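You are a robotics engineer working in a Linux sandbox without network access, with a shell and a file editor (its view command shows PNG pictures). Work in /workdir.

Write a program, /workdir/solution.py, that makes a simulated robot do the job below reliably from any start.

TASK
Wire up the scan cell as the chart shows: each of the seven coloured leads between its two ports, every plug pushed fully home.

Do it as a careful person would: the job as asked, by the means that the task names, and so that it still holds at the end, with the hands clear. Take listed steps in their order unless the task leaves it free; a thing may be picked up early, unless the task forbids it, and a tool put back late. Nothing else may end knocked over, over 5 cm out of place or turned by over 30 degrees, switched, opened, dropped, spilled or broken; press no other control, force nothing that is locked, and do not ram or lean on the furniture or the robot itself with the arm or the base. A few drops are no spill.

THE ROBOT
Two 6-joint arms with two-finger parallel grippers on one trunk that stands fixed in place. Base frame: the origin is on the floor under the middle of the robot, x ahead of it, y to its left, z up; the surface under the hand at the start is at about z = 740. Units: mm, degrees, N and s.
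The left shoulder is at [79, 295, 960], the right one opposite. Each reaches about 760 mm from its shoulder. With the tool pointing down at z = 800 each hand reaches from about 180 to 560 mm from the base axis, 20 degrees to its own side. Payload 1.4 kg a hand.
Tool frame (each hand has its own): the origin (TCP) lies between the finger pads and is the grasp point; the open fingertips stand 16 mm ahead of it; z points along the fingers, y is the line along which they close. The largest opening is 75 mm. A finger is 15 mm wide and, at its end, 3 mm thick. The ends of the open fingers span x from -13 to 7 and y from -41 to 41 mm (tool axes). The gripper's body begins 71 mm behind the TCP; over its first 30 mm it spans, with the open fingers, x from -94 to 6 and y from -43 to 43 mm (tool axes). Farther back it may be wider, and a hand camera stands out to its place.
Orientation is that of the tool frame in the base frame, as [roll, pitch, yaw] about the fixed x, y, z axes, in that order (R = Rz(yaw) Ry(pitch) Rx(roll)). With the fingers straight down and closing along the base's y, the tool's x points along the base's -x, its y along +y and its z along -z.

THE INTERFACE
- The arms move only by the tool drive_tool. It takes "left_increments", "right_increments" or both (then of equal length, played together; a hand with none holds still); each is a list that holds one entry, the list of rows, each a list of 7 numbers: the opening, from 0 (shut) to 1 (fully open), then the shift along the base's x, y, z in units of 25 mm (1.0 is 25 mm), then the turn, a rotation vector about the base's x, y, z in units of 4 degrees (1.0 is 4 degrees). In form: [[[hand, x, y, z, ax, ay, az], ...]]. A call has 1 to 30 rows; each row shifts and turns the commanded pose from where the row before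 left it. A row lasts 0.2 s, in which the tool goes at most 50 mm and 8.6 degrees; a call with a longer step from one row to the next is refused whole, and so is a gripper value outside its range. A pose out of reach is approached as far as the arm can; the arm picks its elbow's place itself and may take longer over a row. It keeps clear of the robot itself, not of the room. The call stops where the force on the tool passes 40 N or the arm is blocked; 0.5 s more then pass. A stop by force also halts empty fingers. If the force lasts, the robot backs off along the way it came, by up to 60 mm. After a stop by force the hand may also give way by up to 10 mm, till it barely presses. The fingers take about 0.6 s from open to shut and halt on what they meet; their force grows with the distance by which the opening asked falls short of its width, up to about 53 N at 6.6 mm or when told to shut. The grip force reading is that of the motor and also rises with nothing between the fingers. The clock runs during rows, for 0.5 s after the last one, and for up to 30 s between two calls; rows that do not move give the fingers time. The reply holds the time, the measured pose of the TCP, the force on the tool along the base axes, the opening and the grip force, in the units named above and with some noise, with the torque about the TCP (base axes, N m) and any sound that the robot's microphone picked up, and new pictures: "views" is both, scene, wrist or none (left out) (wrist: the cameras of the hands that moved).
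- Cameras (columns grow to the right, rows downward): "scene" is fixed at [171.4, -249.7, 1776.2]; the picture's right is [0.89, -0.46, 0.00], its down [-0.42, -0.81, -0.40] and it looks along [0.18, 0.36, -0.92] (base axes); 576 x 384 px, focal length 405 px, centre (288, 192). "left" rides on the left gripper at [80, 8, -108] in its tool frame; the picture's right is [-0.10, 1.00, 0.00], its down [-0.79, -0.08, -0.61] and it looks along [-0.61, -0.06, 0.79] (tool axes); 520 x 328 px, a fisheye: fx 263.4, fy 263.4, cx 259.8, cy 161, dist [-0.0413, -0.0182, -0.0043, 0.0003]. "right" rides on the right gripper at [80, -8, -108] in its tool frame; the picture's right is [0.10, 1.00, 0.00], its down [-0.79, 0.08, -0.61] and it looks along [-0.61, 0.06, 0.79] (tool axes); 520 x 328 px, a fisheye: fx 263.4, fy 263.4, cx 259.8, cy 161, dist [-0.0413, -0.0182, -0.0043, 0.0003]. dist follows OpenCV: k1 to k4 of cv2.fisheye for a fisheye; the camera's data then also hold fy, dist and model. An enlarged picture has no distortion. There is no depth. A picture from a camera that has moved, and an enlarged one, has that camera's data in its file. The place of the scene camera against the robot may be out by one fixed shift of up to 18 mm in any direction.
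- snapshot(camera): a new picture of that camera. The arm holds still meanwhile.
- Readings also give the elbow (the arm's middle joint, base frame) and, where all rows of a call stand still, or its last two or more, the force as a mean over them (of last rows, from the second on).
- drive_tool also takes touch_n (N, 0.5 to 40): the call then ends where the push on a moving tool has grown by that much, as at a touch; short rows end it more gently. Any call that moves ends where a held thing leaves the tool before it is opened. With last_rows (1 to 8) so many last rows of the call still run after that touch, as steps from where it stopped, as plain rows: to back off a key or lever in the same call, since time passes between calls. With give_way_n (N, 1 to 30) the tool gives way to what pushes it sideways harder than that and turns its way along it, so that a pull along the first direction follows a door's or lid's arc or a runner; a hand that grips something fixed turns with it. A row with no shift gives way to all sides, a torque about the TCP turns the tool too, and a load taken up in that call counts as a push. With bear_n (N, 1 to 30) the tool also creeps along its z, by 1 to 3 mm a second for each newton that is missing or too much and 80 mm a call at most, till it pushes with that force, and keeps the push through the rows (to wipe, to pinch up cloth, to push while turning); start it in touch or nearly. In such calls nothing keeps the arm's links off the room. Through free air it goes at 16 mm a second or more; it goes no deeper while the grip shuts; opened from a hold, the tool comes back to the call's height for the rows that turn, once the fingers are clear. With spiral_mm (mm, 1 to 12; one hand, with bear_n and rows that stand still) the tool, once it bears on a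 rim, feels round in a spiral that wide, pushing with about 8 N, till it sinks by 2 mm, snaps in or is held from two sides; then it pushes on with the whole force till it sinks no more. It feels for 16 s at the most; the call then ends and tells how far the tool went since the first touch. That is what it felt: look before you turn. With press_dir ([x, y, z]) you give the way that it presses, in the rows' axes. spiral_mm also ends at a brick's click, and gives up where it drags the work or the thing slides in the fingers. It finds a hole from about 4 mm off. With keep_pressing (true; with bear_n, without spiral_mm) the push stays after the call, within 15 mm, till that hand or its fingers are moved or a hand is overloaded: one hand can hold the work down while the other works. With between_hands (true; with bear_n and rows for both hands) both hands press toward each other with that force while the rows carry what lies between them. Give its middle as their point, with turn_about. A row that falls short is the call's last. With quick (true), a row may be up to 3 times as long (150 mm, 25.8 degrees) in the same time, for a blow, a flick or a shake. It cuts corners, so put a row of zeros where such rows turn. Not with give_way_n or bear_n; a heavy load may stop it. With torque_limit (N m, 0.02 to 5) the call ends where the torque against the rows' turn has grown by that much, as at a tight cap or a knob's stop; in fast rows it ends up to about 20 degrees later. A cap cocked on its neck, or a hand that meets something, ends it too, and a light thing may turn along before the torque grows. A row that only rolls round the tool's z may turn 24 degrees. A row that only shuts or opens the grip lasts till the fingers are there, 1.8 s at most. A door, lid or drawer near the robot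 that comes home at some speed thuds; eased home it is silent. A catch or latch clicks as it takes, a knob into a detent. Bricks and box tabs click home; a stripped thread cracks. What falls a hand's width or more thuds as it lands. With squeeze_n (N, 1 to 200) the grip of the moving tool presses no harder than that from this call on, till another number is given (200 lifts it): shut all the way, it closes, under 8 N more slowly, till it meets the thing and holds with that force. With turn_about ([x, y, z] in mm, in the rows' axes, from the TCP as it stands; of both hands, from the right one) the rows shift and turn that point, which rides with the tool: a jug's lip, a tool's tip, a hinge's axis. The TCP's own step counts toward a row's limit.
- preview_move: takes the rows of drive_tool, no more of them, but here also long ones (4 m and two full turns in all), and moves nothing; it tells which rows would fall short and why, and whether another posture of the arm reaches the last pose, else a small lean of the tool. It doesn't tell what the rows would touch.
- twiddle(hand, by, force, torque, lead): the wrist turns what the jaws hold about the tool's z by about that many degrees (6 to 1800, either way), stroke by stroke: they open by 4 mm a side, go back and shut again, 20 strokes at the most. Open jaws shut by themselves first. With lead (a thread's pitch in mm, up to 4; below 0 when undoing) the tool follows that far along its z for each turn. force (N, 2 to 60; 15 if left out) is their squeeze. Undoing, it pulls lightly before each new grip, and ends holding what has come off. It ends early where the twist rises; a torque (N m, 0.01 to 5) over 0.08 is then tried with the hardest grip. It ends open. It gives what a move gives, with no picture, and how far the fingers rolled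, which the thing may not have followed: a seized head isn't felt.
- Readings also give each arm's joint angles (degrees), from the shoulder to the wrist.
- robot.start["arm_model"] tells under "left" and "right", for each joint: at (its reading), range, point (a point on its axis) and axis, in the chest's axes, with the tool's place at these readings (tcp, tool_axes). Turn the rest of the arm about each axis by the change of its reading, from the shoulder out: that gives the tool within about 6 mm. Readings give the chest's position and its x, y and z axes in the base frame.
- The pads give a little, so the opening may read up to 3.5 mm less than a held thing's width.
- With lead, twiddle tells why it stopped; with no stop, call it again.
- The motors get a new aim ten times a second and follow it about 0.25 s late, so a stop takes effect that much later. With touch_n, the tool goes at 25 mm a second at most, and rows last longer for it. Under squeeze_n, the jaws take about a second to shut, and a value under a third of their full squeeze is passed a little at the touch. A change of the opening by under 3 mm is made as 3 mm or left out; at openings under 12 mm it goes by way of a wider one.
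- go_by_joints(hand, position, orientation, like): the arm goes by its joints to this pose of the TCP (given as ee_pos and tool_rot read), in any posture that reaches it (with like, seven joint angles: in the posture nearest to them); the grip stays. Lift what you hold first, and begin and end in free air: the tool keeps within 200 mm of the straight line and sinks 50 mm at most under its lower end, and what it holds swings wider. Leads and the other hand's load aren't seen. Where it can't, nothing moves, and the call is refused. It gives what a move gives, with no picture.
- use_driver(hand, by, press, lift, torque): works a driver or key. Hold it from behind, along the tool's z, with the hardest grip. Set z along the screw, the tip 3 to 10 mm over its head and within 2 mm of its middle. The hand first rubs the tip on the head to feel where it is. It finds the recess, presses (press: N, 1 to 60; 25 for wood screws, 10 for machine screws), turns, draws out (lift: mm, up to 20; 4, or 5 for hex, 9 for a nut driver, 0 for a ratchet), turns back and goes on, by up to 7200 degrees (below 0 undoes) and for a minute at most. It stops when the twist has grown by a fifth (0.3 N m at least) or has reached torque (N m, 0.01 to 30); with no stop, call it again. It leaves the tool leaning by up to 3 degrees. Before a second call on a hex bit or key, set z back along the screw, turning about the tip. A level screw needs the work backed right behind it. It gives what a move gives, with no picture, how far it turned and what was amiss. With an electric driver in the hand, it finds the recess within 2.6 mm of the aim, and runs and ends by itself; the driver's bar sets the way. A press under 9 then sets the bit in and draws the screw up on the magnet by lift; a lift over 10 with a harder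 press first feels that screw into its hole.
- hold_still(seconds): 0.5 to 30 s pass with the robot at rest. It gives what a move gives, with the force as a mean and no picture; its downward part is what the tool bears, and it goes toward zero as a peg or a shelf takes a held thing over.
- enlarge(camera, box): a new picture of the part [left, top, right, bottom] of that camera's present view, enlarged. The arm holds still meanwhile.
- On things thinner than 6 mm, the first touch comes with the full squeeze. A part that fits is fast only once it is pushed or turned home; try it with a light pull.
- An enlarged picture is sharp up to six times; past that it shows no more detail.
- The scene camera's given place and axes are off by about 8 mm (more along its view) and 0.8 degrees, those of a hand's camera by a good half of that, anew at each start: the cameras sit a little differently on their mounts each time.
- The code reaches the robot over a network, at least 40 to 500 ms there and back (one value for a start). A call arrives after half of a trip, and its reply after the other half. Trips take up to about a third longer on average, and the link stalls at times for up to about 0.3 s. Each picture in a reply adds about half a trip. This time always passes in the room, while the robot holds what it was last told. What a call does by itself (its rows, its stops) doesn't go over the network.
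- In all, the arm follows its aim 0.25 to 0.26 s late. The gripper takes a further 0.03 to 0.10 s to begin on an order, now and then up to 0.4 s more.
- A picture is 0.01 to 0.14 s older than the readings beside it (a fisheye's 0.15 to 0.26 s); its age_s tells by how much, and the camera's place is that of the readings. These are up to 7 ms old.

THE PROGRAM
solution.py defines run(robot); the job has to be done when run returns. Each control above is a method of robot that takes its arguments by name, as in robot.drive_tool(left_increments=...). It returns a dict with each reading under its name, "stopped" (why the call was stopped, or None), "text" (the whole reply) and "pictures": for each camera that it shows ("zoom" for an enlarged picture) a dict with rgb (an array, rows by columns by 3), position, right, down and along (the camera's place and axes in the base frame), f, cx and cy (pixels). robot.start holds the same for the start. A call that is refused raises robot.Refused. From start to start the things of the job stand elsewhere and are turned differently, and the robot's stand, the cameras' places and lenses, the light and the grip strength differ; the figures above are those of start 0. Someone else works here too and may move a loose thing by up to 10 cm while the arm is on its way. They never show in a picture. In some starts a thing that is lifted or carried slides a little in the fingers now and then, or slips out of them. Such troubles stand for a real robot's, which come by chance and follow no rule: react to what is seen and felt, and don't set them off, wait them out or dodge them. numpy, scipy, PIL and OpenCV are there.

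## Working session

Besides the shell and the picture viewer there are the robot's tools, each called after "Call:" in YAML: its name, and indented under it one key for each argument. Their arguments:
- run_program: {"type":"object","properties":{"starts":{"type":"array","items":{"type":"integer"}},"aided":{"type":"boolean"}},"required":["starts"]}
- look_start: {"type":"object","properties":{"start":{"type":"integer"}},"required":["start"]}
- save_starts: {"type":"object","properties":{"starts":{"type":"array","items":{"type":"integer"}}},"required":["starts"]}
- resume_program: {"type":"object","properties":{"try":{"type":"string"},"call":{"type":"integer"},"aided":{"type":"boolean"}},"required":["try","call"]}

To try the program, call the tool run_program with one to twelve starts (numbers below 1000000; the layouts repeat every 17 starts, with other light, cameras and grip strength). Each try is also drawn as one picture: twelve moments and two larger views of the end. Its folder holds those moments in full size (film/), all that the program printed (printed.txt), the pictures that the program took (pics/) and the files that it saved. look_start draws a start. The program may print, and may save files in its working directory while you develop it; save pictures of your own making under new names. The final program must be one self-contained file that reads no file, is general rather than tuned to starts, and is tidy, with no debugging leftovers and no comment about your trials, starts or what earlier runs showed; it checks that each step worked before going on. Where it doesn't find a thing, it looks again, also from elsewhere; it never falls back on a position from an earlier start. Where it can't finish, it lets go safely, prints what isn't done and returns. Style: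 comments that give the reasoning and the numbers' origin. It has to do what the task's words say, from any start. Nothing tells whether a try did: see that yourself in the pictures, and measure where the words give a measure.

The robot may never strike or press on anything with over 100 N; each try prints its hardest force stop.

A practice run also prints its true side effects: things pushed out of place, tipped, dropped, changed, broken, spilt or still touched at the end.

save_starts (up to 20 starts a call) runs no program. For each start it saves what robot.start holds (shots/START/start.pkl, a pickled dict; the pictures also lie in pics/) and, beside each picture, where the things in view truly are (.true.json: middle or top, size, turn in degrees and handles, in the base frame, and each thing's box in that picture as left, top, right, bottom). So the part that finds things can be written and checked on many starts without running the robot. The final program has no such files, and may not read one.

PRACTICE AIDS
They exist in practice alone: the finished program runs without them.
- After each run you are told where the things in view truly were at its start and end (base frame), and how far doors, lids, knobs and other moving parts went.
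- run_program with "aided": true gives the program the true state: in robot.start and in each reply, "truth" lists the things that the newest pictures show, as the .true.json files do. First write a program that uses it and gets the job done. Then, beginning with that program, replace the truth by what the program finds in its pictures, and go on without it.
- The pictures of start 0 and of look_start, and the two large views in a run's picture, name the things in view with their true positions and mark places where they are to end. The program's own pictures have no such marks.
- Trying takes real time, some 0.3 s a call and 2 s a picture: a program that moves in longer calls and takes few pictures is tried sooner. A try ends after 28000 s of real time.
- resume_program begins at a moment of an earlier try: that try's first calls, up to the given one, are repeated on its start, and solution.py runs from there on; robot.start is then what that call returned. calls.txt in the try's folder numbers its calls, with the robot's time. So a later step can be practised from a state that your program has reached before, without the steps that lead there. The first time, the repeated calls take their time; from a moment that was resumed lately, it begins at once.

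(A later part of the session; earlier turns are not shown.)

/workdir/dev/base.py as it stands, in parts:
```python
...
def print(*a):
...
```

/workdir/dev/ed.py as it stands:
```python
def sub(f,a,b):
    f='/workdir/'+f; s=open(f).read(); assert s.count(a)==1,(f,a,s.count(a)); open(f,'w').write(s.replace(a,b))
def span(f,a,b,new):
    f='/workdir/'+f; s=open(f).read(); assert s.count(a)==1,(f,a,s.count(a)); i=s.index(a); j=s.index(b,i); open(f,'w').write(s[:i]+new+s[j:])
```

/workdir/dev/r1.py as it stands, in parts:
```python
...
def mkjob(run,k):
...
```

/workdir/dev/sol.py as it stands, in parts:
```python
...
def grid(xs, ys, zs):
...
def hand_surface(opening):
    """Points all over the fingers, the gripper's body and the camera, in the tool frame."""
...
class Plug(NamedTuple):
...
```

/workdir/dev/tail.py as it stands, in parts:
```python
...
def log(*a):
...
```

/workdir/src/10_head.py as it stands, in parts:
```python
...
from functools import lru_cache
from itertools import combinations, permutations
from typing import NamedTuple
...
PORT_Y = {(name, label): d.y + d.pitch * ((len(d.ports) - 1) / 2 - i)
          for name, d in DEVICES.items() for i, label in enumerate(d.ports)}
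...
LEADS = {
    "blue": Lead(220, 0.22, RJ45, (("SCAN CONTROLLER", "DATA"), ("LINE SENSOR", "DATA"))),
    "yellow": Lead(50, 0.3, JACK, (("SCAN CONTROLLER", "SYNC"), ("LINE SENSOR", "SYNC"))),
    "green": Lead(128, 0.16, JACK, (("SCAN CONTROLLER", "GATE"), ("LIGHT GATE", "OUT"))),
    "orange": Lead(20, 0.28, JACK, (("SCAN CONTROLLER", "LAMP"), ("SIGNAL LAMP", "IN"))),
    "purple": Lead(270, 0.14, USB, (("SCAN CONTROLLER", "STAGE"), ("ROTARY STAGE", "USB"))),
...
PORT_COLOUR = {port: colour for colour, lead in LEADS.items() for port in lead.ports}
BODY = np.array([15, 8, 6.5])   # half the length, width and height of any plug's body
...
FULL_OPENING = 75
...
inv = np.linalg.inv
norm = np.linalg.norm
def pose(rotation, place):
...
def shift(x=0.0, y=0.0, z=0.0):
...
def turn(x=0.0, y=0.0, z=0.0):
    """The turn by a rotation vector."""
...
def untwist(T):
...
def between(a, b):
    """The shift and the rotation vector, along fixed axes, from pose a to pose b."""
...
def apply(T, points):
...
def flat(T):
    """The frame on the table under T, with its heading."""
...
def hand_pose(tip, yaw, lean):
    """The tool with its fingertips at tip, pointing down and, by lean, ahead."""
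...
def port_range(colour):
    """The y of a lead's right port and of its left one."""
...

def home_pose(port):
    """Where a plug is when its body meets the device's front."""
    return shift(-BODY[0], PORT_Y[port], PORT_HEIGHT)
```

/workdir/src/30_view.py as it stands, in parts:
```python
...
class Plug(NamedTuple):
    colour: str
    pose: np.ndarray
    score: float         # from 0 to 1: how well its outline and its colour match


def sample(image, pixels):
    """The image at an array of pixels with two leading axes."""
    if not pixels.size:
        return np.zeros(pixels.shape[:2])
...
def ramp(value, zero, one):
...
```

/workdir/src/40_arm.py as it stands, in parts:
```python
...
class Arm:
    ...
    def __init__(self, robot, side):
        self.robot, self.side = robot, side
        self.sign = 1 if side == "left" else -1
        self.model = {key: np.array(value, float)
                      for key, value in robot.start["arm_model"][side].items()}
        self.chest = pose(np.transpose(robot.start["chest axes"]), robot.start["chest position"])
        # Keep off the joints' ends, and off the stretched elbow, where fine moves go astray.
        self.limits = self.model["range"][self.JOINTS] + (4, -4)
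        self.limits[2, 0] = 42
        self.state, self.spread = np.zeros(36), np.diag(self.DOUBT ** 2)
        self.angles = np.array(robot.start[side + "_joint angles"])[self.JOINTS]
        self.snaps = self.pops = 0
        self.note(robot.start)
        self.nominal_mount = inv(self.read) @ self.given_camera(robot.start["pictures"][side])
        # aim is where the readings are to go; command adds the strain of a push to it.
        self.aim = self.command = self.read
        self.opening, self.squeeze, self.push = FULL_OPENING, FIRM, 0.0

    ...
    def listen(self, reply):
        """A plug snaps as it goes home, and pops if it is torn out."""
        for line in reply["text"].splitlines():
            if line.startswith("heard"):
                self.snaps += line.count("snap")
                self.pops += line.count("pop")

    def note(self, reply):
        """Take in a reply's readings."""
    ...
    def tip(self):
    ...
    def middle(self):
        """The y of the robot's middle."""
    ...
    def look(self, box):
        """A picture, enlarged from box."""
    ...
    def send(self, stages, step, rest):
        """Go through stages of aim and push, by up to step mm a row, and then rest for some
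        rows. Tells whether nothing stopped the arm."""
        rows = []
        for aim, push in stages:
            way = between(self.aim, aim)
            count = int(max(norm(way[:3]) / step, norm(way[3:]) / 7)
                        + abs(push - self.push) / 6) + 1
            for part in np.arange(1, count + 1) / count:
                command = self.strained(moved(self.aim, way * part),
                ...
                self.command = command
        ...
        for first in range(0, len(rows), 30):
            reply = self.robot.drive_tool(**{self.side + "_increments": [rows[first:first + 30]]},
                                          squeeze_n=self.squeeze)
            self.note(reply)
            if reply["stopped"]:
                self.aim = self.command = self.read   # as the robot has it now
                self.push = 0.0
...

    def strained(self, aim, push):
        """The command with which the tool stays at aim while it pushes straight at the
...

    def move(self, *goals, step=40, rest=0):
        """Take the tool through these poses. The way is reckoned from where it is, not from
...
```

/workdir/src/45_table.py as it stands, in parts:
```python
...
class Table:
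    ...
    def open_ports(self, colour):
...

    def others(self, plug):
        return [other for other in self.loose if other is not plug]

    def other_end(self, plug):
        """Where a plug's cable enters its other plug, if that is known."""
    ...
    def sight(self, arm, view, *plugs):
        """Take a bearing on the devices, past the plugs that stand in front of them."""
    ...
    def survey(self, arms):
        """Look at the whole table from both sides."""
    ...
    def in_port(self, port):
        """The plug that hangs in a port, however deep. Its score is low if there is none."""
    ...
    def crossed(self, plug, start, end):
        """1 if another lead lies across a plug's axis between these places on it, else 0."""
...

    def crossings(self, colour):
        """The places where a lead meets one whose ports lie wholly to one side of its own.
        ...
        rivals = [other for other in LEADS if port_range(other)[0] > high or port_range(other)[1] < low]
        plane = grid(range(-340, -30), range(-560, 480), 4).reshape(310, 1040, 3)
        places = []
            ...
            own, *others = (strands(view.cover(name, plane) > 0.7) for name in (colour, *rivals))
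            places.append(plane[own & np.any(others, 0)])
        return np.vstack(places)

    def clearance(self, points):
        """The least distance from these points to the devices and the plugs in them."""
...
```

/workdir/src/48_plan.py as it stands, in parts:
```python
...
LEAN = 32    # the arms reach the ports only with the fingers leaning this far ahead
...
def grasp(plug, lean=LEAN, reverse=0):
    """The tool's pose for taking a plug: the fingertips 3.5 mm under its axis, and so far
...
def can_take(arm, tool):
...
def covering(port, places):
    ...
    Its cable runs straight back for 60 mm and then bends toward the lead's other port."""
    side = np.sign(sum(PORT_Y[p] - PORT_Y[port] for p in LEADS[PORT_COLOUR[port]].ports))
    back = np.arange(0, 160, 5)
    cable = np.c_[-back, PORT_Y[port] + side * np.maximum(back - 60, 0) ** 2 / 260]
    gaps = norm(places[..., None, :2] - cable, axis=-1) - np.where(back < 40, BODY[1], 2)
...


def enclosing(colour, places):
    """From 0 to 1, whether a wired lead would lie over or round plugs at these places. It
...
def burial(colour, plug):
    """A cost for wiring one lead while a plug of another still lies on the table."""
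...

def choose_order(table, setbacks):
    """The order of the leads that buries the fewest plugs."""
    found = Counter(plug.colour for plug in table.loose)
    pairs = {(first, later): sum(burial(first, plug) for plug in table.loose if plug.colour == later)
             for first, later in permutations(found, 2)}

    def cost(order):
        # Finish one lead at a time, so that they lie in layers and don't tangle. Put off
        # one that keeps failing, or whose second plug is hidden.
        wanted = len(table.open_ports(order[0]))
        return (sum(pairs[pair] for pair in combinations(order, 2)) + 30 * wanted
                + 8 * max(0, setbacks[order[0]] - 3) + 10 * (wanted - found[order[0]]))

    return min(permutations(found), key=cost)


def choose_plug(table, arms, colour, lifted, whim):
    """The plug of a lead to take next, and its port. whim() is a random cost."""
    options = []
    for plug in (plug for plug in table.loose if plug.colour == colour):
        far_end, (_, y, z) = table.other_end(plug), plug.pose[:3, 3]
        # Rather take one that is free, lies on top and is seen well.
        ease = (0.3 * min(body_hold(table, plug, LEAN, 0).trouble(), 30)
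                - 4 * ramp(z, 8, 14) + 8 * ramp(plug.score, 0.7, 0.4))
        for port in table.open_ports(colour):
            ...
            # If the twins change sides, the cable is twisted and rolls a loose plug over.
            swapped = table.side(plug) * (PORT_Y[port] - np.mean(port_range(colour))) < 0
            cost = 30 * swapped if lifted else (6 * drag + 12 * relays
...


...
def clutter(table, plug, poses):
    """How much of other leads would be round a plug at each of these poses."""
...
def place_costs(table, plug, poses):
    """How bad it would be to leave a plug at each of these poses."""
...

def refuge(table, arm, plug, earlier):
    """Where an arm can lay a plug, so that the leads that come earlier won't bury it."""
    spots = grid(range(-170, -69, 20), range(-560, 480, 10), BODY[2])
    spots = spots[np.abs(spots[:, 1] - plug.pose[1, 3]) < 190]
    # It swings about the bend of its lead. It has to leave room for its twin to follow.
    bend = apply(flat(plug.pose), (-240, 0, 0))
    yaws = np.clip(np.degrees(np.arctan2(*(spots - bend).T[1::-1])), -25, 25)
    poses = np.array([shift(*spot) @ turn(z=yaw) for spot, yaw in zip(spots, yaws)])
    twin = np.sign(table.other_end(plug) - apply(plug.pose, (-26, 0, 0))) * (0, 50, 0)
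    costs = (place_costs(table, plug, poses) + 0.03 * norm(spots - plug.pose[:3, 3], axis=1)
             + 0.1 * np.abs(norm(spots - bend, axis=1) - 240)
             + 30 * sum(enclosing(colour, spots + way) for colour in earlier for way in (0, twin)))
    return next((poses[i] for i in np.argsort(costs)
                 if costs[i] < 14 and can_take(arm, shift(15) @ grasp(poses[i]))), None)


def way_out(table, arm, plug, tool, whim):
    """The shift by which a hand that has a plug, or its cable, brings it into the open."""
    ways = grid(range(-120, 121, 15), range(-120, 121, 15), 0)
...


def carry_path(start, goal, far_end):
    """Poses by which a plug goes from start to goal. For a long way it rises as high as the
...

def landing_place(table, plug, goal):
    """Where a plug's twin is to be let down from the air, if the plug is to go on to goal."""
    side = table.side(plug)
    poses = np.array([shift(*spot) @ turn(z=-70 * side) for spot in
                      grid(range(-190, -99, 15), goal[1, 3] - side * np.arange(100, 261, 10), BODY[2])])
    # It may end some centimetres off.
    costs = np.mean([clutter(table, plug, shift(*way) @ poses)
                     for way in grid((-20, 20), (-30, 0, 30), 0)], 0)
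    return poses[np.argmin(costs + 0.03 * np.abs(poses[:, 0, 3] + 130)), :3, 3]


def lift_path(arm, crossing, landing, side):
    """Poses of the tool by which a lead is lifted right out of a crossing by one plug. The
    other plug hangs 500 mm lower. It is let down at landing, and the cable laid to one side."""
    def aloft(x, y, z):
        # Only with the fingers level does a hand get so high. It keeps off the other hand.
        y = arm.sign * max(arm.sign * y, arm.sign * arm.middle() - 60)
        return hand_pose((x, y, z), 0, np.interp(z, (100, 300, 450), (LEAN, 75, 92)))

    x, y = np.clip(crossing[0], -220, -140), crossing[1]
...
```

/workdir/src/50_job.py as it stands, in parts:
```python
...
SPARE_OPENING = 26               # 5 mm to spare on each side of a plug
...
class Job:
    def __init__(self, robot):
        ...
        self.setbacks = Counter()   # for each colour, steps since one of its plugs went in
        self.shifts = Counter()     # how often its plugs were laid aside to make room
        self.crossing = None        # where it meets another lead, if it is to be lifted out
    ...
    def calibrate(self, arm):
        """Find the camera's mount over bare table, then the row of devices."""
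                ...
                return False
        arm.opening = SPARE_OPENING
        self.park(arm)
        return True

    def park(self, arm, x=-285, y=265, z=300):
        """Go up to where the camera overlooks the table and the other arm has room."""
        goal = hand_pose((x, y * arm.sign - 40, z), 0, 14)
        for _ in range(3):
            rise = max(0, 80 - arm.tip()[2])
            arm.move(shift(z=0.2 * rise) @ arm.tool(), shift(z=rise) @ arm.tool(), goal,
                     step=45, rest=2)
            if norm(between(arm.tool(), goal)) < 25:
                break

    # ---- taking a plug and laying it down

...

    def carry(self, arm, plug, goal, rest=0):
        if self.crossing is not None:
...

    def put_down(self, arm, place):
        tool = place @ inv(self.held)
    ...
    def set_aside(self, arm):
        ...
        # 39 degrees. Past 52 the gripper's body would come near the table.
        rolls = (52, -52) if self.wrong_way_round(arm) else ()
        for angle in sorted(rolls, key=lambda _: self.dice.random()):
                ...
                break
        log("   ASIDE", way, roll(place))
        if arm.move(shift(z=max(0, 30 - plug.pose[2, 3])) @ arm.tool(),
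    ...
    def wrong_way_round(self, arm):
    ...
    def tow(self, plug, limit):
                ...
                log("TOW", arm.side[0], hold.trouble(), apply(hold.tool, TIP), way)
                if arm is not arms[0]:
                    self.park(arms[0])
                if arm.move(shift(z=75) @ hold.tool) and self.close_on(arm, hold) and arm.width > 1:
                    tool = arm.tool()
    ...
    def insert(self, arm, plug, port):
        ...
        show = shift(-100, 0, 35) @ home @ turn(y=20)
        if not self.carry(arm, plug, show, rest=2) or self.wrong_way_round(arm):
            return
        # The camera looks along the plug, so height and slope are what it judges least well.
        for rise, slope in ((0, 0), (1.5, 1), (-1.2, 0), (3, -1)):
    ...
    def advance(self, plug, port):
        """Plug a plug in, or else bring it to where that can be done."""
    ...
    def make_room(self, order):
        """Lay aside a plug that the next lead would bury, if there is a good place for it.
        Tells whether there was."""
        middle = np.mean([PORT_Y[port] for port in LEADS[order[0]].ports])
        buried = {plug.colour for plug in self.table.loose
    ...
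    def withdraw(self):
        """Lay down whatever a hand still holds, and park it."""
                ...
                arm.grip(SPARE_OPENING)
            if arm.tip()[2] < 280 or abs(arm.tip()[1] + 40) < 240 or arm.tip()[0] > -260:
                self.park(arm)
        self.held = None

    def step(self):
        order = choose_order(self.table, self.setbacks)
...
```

```bash
cd /workdir/dev
python3 - <<'E'
from ed import *
# ---- arm
span('src/40_arm.py','''            reply = self.robot.drive_tool(''','''                self.aim = self.command = self.read   # as''','''            if not self.drive(rows[first:first + 30]):
''')
sub('src/40_arm.py','''    def strained(self, aim, push):''','''    def drive(self, rows):
        """Tells whether all the rows were carried out."""
        try:
            reply = self.robot.drive_tool(**{self.side + "_increments": [rows]},
                                          squeeze_n=self.squeeze)
        except self.robot.Refused:
            return False
        self.note(reply)
        return not reply["stopped"] and "would meet" not in reply["text"]

    def strained(self, aim, push):''')
sub('src/40_arm.py','self.snaps = self.pops = 0','self.snaps = 0')
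sub('src/40_arm.py','''                self.pops += line.count("pop")
''','')
sub('src/40_arm.py','A plug snaps as it goes home, and pops if it is torn out.','A plug snaps as it goes home.')
# ---- table
span('src/45_table.py','    def crossings(','        plane = grid(','''    def rivals(self, colour):
        """The leads from which one has to be freed before it is wired. If two loops hang in
        each other and their ports lie wholly apart, neither is long enough. It is safer to
        free the later one from the wired one, unless it would be dragged far till then."""
        low, high = port_range(colour)
        near = {plug.colour for plug in self.loose if abs(plug.pose[1, 3] - (low + high) / 2) < 290}
        return [other for other in LEADS if other not in near
                and (port_range(other)[0] > high or port_range(other)[1] < low)]

    def crossing(self, colour):
        """Where a lead meets its rivals, if it does."""
        rivals = self.rivals(colour)
''')
sub('src/45_table.py','''            places.append(plane[own & np.any(others, 0)])
        return np.vstack(places)''','''            places.extend(plane[own & np.any(others, 0)])
        return np.mean(places, 0) if places else None''')
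sub('src/45_table.py','''    def others(self, plug):''','''    def plugs(self, colour):
        return [plug for plug in self.loose if plug.colour == colour]

    def missing(self, colour):
        return len(self.open_ports(colour)) - len(self.plugs(colour))

    def others(self, plug):''')
# ---- plan
span('src/48_plan.py','def choose_order(','def choose_plug(','''def choose_order(table, setbacks):
    """The order of the leads that buries the fewest plugs."""
    colours = [colour for colour in LEADS if table.open_ports(colour) and table.missing(colour) < 2]
    pairs = {(first, later): sum(burial(first, plug) for plug in table.plugs(later))
             for first, later in permutations(colours, 2)}
    # Finish one lead at a time, so that they lie in layers and don't tangle. Put off
    # one that keeps failing, or whose plugs are hidden or lie under another lead.
    firsts = {colour: 40 * len(table.open_ports(colour)) + 8 * max(0, setbacks[colour] - 3)
              + 10 * table.missing(colour)
              + 2 * sum(table.crossed(plug, -45, 32) for plug in table.plugs(colour))
              for colour in colours}
    return min(permutations(colours), key=lambda order: (
        sum(firsts[colour] for colour in order[:1])
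        + sum(pairs[pair] for pair in combinations(order, 2))))


''')
sub('src/48_plan.py','for plug in (plug for plug in table.loose if plug.colour == colour):','for plug in table.plugs(colour):')
span('src/48_plan.py','def refuge(','def way_out(','''def refuge(table, arm, plug, earlier):
    """Where an arm can lay a plug, so that the leads that come earlier won't bury it. That
    is where it lies, if that will do."""
    spots = grid(range(-170, -69, 20), range(-560, 480, 10), BODY[2])
    spots = np.vstack([plug.pose[:3, 3], spots[np.abs(spots[:, 1] - plug.pose[1, 3]) < 190]])
    # It swings about the bend of its lead. It has to leave room for its twin to follow.
    bend = apply(flat(plug.pose), (-240, 0, 0))
    yaws = np.clip(np.degrees(np.arctan2(*(spots - bend).T[1::-1])), -25, 25)
    poses = np.array([shift(*spot) @ turn(z=yaw) for spot, yaw in zip(spots, yaws)])
    costs = (place_costs(table, plug, poses) + 0.03 * norm(spots - plug.pose[:3, 3], axis=1)
             + 0.1 * np.abs(norm(spots - bend, axis=1) - 240)
             + 30 * sum(enclosing(colour, spots - (0, way * table.side(plug), 0))
                        for colour in earlier for way in (0, 50)))
    return next((poses[i] for i in (0, *np.argsort(costs))
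                 if costs[i] < 14 and can_take(arm, shift(15) @ grasp(poses[i]))), None)


''')
s=open('/workdir/src/48_plan.py').read(); s=s[:s.index('def landing_place(')]+'''def landing_place(table, plug, goal):
    """Where a plug's twin is to be let down from the air, if the plug is to go on to goal."""
    side = table.side(plug)
    spots = grid(range(-205, -129, 15), goal[1, 3] - side * np.arange(110, 261, 10), BODY[2])
    poses = np.array([shift(*spot) @ turn(z=-60 * side) for spot in spots])
    # It may end some centimetres off. Beyond the lead's ports it would lie on a rival.
    costs = (np.mean([clutter(table, plug, shift(*way) @ poses)
                      for way in grid((-20, 20), (-30, 0, 30), 0)], 0)
             + 0.1 * np.abs(spots[:, 1] - np.clip(spots[:, 1], *port_range(plug.colour)))
             - 0.03 * spots[:, 0])
    return spots[np.argmin(costs)]


def aloft(arm, x, y, z):
    """The tool high above a place, or as near to that as the arm's own side allows. Only
    with the fingers level does it get so high."""
    y = arm.middle() + arm.sign * np.clip(arm.sign * (y - arm.middle()), -60, 430)
    return hand_pose((x, y, z), 0, np.interp(z, (100, 300, 450), (LEAN, 75, 92)))
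'''; open('/workdir/src/48_plan.py','w').write(s)
# ---- job
span('src/50_job.py','    def carry(self','    def put_down(','''    def lift_out(self, arm, plug, goal):
        """Lift a lead right out from among the others by the plug in the hand. Its twin hangs
        500 mm lower. Lay that down in the open, and the cable toward goal."""
        landing, side = landing_place(self.table, plug, goal), self.table.side(plug)
        log("   LIFT", self.crossing, landing, side)
        x, y = np.clip(self.crossing[0], -200, -140), self.crossing[1]
        far = np.clip(y + 520 * np.sign(np.mean(port_range(plug.colour)) - y), -400, 300)
        # Shaking makes a loop slide down that has caught on the cable. A wired one has to
        # let go at the far point. As the twin topples, it comes 40 mm toward the robot.
        return (arm.move(*(aloft(arm, x, y, z) for z in (220, 300, 350)), step=15)
                and arm.move(*(aloft(arm, x + 18 * (-1) ** i, y, 350 + 8 * i) for i in range(26)),
                             step=45, rest=3)
                and arm.move(aloft(arm, x, far, 550),
                             *(aloft(arm, *landing[:2] + (40 - 0.4 * way, side * way), z) for way, z in
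                               ((0, 550), (0, 490), (50, 430), (120, 330), (170, 200))), step=15))

    def carry(self, arm, plug, goal, rest=0):
        if self.crossing is None:
            path = carry_path(arm.tool() @ self.held, goal, self.table.other_end(plug))
        elif self.lift_out(arm, plug, goal):
            path = [pose(goal[:3, :3], (-190, goal[1, 3], 90)), goal]
        else:
            return False
        tools = [T @ inv(self.held) for T in path]
        # A stop takes effect 0.25 s late, so go slowly where another lead might pull taut.
        step = 12 if self.table.crossed(plug, -150, 32) else 30
        return (arm.move(*filter(arm.reaches, tools[:-1]), tools[-1], step=step, rest=rest)
                and arm.width > 10)

''')
span('src/50_job.py','    def park(self','        for _ in range(3):\n            rise','''    def give_way(self, arm):
        """Take the other arm out of the way of one that is to work."""
        other = self.arms[arm is self.arms[0]]
        if other.tip()[2] < 200 or other.sign * (other.tip()[1] - other.middle()) < 300:
            self.park(other, other.middle() + 340 * other.sign)

    def park(self, arm, y=None, lean=14):
        """Go up to where the camera overlooks the table: if no y is given, its own half."""
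        goal = hand_pose((-285, 265 * arm.sign - 40 if y is None else y, 300), 0, lean)
''')
span('src/50_job.py','        for _ in range(3):\n            rise','    # ---- taking a plug','''        for _ in range(3):
            if norm(between(arm.tool(), goal)) > 25:
                rise = max(0, 80 - arm.tip()[2])
                arm.move(shift(z=0.2 * rise) @ arm.tool(), shift(z=rise) @ arm.tool(), goal,
                         step=45, rest=2)

''')
sub('src/50_job.py','''        arm.opening = SPARE_OPENING
        if not arm.move(shift(z=45) @ hover''','''        self.give_way(arm)
        arm.opening = SPARE_OPENING
        if not arm.move(shift(z=45) @ hover''')
sub('src/50_job.py','''                if arm is not arms[0]:
                    self.park(arms[0])
''','''                self.give_way(arm)
''')
span('src/50_job.py','        rolls = (52, -52) if','        log("   ASIDE"','''        # Its cable may be twisted and roll it back, so try both ways in turn.
        first = 52 * (-1) ** self.setbacks[self.colour]
        for angle, aside in product((first, -first) if self.wrong_way_round(arm) else (), (0, 40, 80)):
            rolled = shift(0, aside * arm.sign, 6) @ place @ turn(x=angle)
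            tool = rolled @ inv(self.held)
            if can_take(arm, tool) and self.table.clearance(apply(tool, hand_surface(30))) > 10:
                place = rolled
                break
''')
sub('src/10_head.py','combinations, permutations','combinations, permutations, product')
sub('src/50_job.py','middle = np.mean([PORT_Y[port] for port in LEADS[order[0]].ports])','middle = np.mean(port_range(order[0]))')
sub('src/50_job.py','''            if arm.tip()[2] < 280 or abs(arm.tip()[1] + 40) < 240 or arm.tip()[0] > -260:
                self.park(arm)
        self.held = None
''','''        for arm in sorted(self.arms, key=lambda arm: arm.tip()[2]):
            self.park(arm)
        self.held = None
''')
sub('src/50_job.py','''        self.shifts = Counter()     #''','''        self.restarts = Counter()   # how often it was unplugged to begin anew
        self.shifts = Counter()     #''')
s=open('/workdir/src/50_job.py').read(); s=s[:s.index('    def step(self):')]+'''    def step(self, order):
        """Deal with one plug of the first lead in the order."""
        table, colour = self.table, order[0]
        seated = table.seated.intersection(LEADS[colour].ports)
        if not seated and self.make_room(order):
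            return
        self.colour, self.crossing = colour, table.crossing(colour)
        lost = table.missing(colour) > 0
        if seated and (lost or self.setbacks[colour] >= 4
                       or self.crossing is not None and not self.restarts[colour]):
            # The second plug can't be had: fetch it into the open by the first one.
            port = seated.pop()
            plug, lost = Plug(colour, home_pose(port), 1.0), True
            table.seated.remove(port)
            self.restarts[colour] += 1
            self.setbacks[colour] = 0
            log("RESTART")
        else:
            if seated:
                self.crossing = None
            plug, port = choose_plug(table, self.arms, colour, self.crossing is not None, self.whim)
        if lost and self.crossing is None:
            self.crossing = apply(flat(plug.pose), (-150, 0, 0))
        log("CHOSE", plug.colour, untwist(flat(plug.pose)), port)
        table.loose = table.others(plug)
        self.setbacks[colour] += 1
        self.advance(plug, port)

    def look_round(self):
        """Find the loose plugs; if any is missing, then also from other places."""
        self.table.views = []
        self.table.survey(self.arms)
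        for out, lean in ((190, -12), (400, -5)):
            if any(map(self.table.missing, LEADS)):
                for arm in self.arms:
                    self.park(arm, arm.middle() + out * arm.sign, lean)
                self.table.survey(self.arms)

    def verify(self):
        """Look down on each plug, and strike off any that stands out of its port. That can be
        told to within 1 mm. Tells whether all are home."""
        for y in (310, 195, 80, 0, -80, -190, -295, -415):
            arm = self.arms[int(y < self.arms[0].middle())]
            self.give_way(arm)
            arm.opening = FULL_OPENING
            arm.move(hand_pose((-70, y, 115), 0, 8), rest=2)
            self.table.views = [arm.look((160, 20, 360, 150))]
            if self.table.sight(arm, self.table.views[0]):
                for port in [port for port in self.table.seated if abs(PORT_Y[port] - y) < 25]:
                    plug = self.table.in_port(port)
                    log("verify", plug.colour, plug.score, untwist(inv(home_pose(port)) @ plug.pose))
                    if plug.score > 0.5 and (home_pose(port) - plug.pose)[0, 3] > 2:
                        self.table.seated.remove(port)
        self.withdraw()
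        return len(self.table.seated) == len(PORT_Y)

    def work(self):
        if not all(self.calibrate(arm) for arm in self.arms):
            print("The row of devices was not found.")
            return
        for _ in range(ROUNDS):
            self.look_round()
            order = choose_order(self.table, self.setbacks)
            log("order", *(colour[:3] for colour in order))
            if order:
                self.step(order)
                self.withdraw()
            elif any(map(self.table.missing, LEADS)) or self.verify():
                break


ROUNDS = 36


def run(robot):
    job = Job(robot)
    job.work()
    for port in PORT_Y:
        if port not in job.table.seated:
            print("Not done: no", PORT_COLOUR[port], "plug in", *port)
'''; open('/workdir/src/50_job.py','w').write(s)
E
bash ../build.sh dev/none.py
```

```text
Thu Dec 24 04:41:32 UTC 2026
```

```bash
cd /workdir/dev && python3 - <<'E'
from ed import *
span('src/48_plan.py','def landing_place(','def aloft(','''def port_side(port):
    """1 for the left one of a lead's ports, and -1 for the right one."""
    return np.sign(PORT_Y[port] - np.mean(port_range(PORT_COLOUR[port])))


def landing_place(table, plug, port):
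    """Where a plug's twin is to be let down from the air, if the plug goes on to this port."""
    side = port_side(port)
    spots = grid(range(-205, -129, 15), PORT_Y[port] - side * np.arange(110, 261, 10), BODY[2])
    poses = np.array([shift(*spot) @ turn(z=-60 * side) for spot in spots])
    # It may end some centimetres off. Beyond the lead's ports it would lie on a rival.
    costs = (np.mean([clutter(table, plug, shift(*way) @ poses)
                      for way in grid((-20, 20), (-30, 0, 30), 0)], 0)
             + 0.1 * np.abs(spots[:, 1] - np.clip(spots[:, 1], *port_range(plug.colour)))
             - 0.03 * spots[:, 0])
    return poses[np.argmin(costs)]


''')
s=open('/workdir/src/48_plan.py').read(); i=s.index('def port_side('); j=s.index('def landing_place('); ps=s[i:j]; open('/workdir/src/48_plan.py','w').write(s[:i]+s[j:])
sub('src/10_head.py','def home_pose(port):',ps+'def home_pose(port):')
sub('src/48_plan.py','''    side = np.sign(sum(PORT_Y[p] - PORT_Y[port] for p in LEADS[PORT_COLOUR[port]].ports))
''','')
sub('src/48_plan.py','PORT_Y[port] + side * np.maximum','PORT_Y[port] + port_side(port) * np.maximum')
sub('src/48_plan.py','table.side(plug) * (PORT_Y[port] - np.mean(port_range(colour))) < 0','table.side(plug) != port_side(port)')
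sub('src/48_plan.py','''        # Rather take one that is free, lies on top and is seen well.
''','''        # Rather take one that is free, lies on top and is seen well; above all, clear a port.
''')
sub('src/48_plan.py','+ 8 * ramp(plug.score, 0.7, 0.4))','+ 8 * ramp(plug.score, 0.7, 0.4) - 80 * plug.hangs_in_port())')
sub('src/30_view.py','''colour match

''','''colour match

    def hangs_in_port(self):
        return self.pose[0, 3] > -32 and self.pose[2, 3] > 26

''')
span('src/50_job.py','    def lift_out(self','        tools = [T @ inv','''    def lift_out(self, arm, plug, port):
        """Lift a lead right out from among the others by the plug in the hand. Its twin hangs
        500 mm lower. Let that down in the open, and lay the cable toward the plug's port."""
        twin, side = Plug(plug.colour, landing_place(self.table, plug, port), 0.0), port_side(port)
        self.table.loose = [twin, *(other for other in self.table.loose if other.colour != plug.colour)]
        log("   LIFT", self.crossing, twin.pose[:2, 3], side)
        x, y = np.clip(self.crossing[0], -200, -140), self.crossing[1]
        far = np.clip(y + 520 * np.sign(np.mean(port_range(plug.colour)) - y), -400, 300)
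        # Shaking makes a loop slide down that has caught on the cable. A wired one has to
        # let go at the far point. As the twin topples, it comes 40 mm toward the robot.
        rise = [aloft(arm, x, y, z) for z in (220, 300, 350)]
        shake = [aloft(arm, x + 18 * (-1) ** i, y, 350 + 8 * i) for i in range(26)]
        descent = [aloft(arm, *twin.pose[:2, 3] + (40 - 0.4 * way, side * way), z)
                   for way, z in ((0, 550), (0, 490), (50, 430), (120, 330), (170, 200))]
        return (arm.move(*rise, step=15) and arm.move(*shake, step=45, rest=3)
                and arm.move(aloft(arm, x, far, 550), *descent, step=15))

    def carry(self, arm, plug, goal, rest=0):
        path = carry_path(arm.tool() @ self.held, goal, self.table.other_end(plug))
''')
sub('src/50_job.py','''        if not self.carry(arm, plug, show, rest=2) or self.wrong_way_round(arm):
            return
''','''        if self.crossing is not None and not self.lift_out(arm, plug, port):
            return
        if not self.carry(arm, plug, show, rest=2) or self.wrong_way_round(arm):
            return
''')
E
bash ../build.sh dev/none.py; cat > r3.py <<'E'
from r1 import *
for arg in sys.argv[1:]:
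    job=mkjob(*arg.split(':')); job.take=lambda *a:False; job.tow=lambda *a:print('tow')
    order=choose_order(job.table,job.setbacks); print(arg,order); job.step(order); print(job.crossing)
E
python3 r3.py 016_start3:6 016_start6:8 016_start12:8 016_start12:16 016_start6:11 016_start12:6 016_start0:6
```

```text
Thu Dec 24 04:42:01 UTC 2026
016_start3:6 ('red', 'purple', 'orange', 'green', 'black')
CLEAR black [-126.54 -308.93    0.      0.      0.     -6.6 ]
   to [-170. -460.  -25.]
None
016_start6:8 ('red', 'purple', 'black', 'orange', 'green')
CHOSE red [-82.68 -67.15   0.     0.     0.   -61.26] ('POWER SUPPLY', 'A')
RELAY left 32 0 [-90. -90.   0.]
[-156.98  104.98    4.  ]
016_start12:8 ('purple', 'black', 'red', 'orange', 'green')
CLEAR black [ -30.98 -136.89    0.      0.      0.    -19.95]
   to [-170. -280.  -25.]
None
016_start12:16 ('red', 'orange', 'green')
CHOSE red [-119.48  -21.64    0.      0.      0.    -66.25] ('POWER SUPPLY', 'A')
DIRECT right 32 0 True
[-188.12  173.38    4.  ]
016_start6:11 ('red', 'purple', 'black', 'orange', 'green')
RESTART
CHOSE red [ -15. -394.    0.    0.    0.    0.] ('POWER SUPPLY', 'A')
DIRECT right 32 0 True
[-49.95  21.45   4.  ]
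016_start12:6 ('yellow', 'purple', 'black', 'red', 'orange', 'green')
CLEAR green [-19.59 263.52   0.     0.     0.   -14.15]
   to [-90.  380.   19.6]
None
016_start0:6 ('yellow', 'red', 'purple', 'black', 'orange', 'green')
CHOSE yellow [ -90.24 -167.27    0.      0.      0.     20.76] ('SCAN CONTROLLER', 'SYNC')
DIRECT left 32 0 True
[-189.8  -199.39    4.  ]
```

```bash
cd /workdir && wc -l src/*.py && cat build.sh
```

```text
  175 src/10_head.py
  203 src/20_shapes.py
  336 src/30_view.py
  252 src/40_arm.py
  133 src/45_table.py
  328 src/48_plan.py
  489 src/50_job.py
 1916 total
#!/bin/bash
cd /workdir
if [ $# -gt 0 ]; then cat src/*.py dev/tail.py "$@" > solution.py; else cat src/*.py > solution.py; fi
cat src/*.py > dev/sol.py
python3 -m py_compile solution.py; date
```

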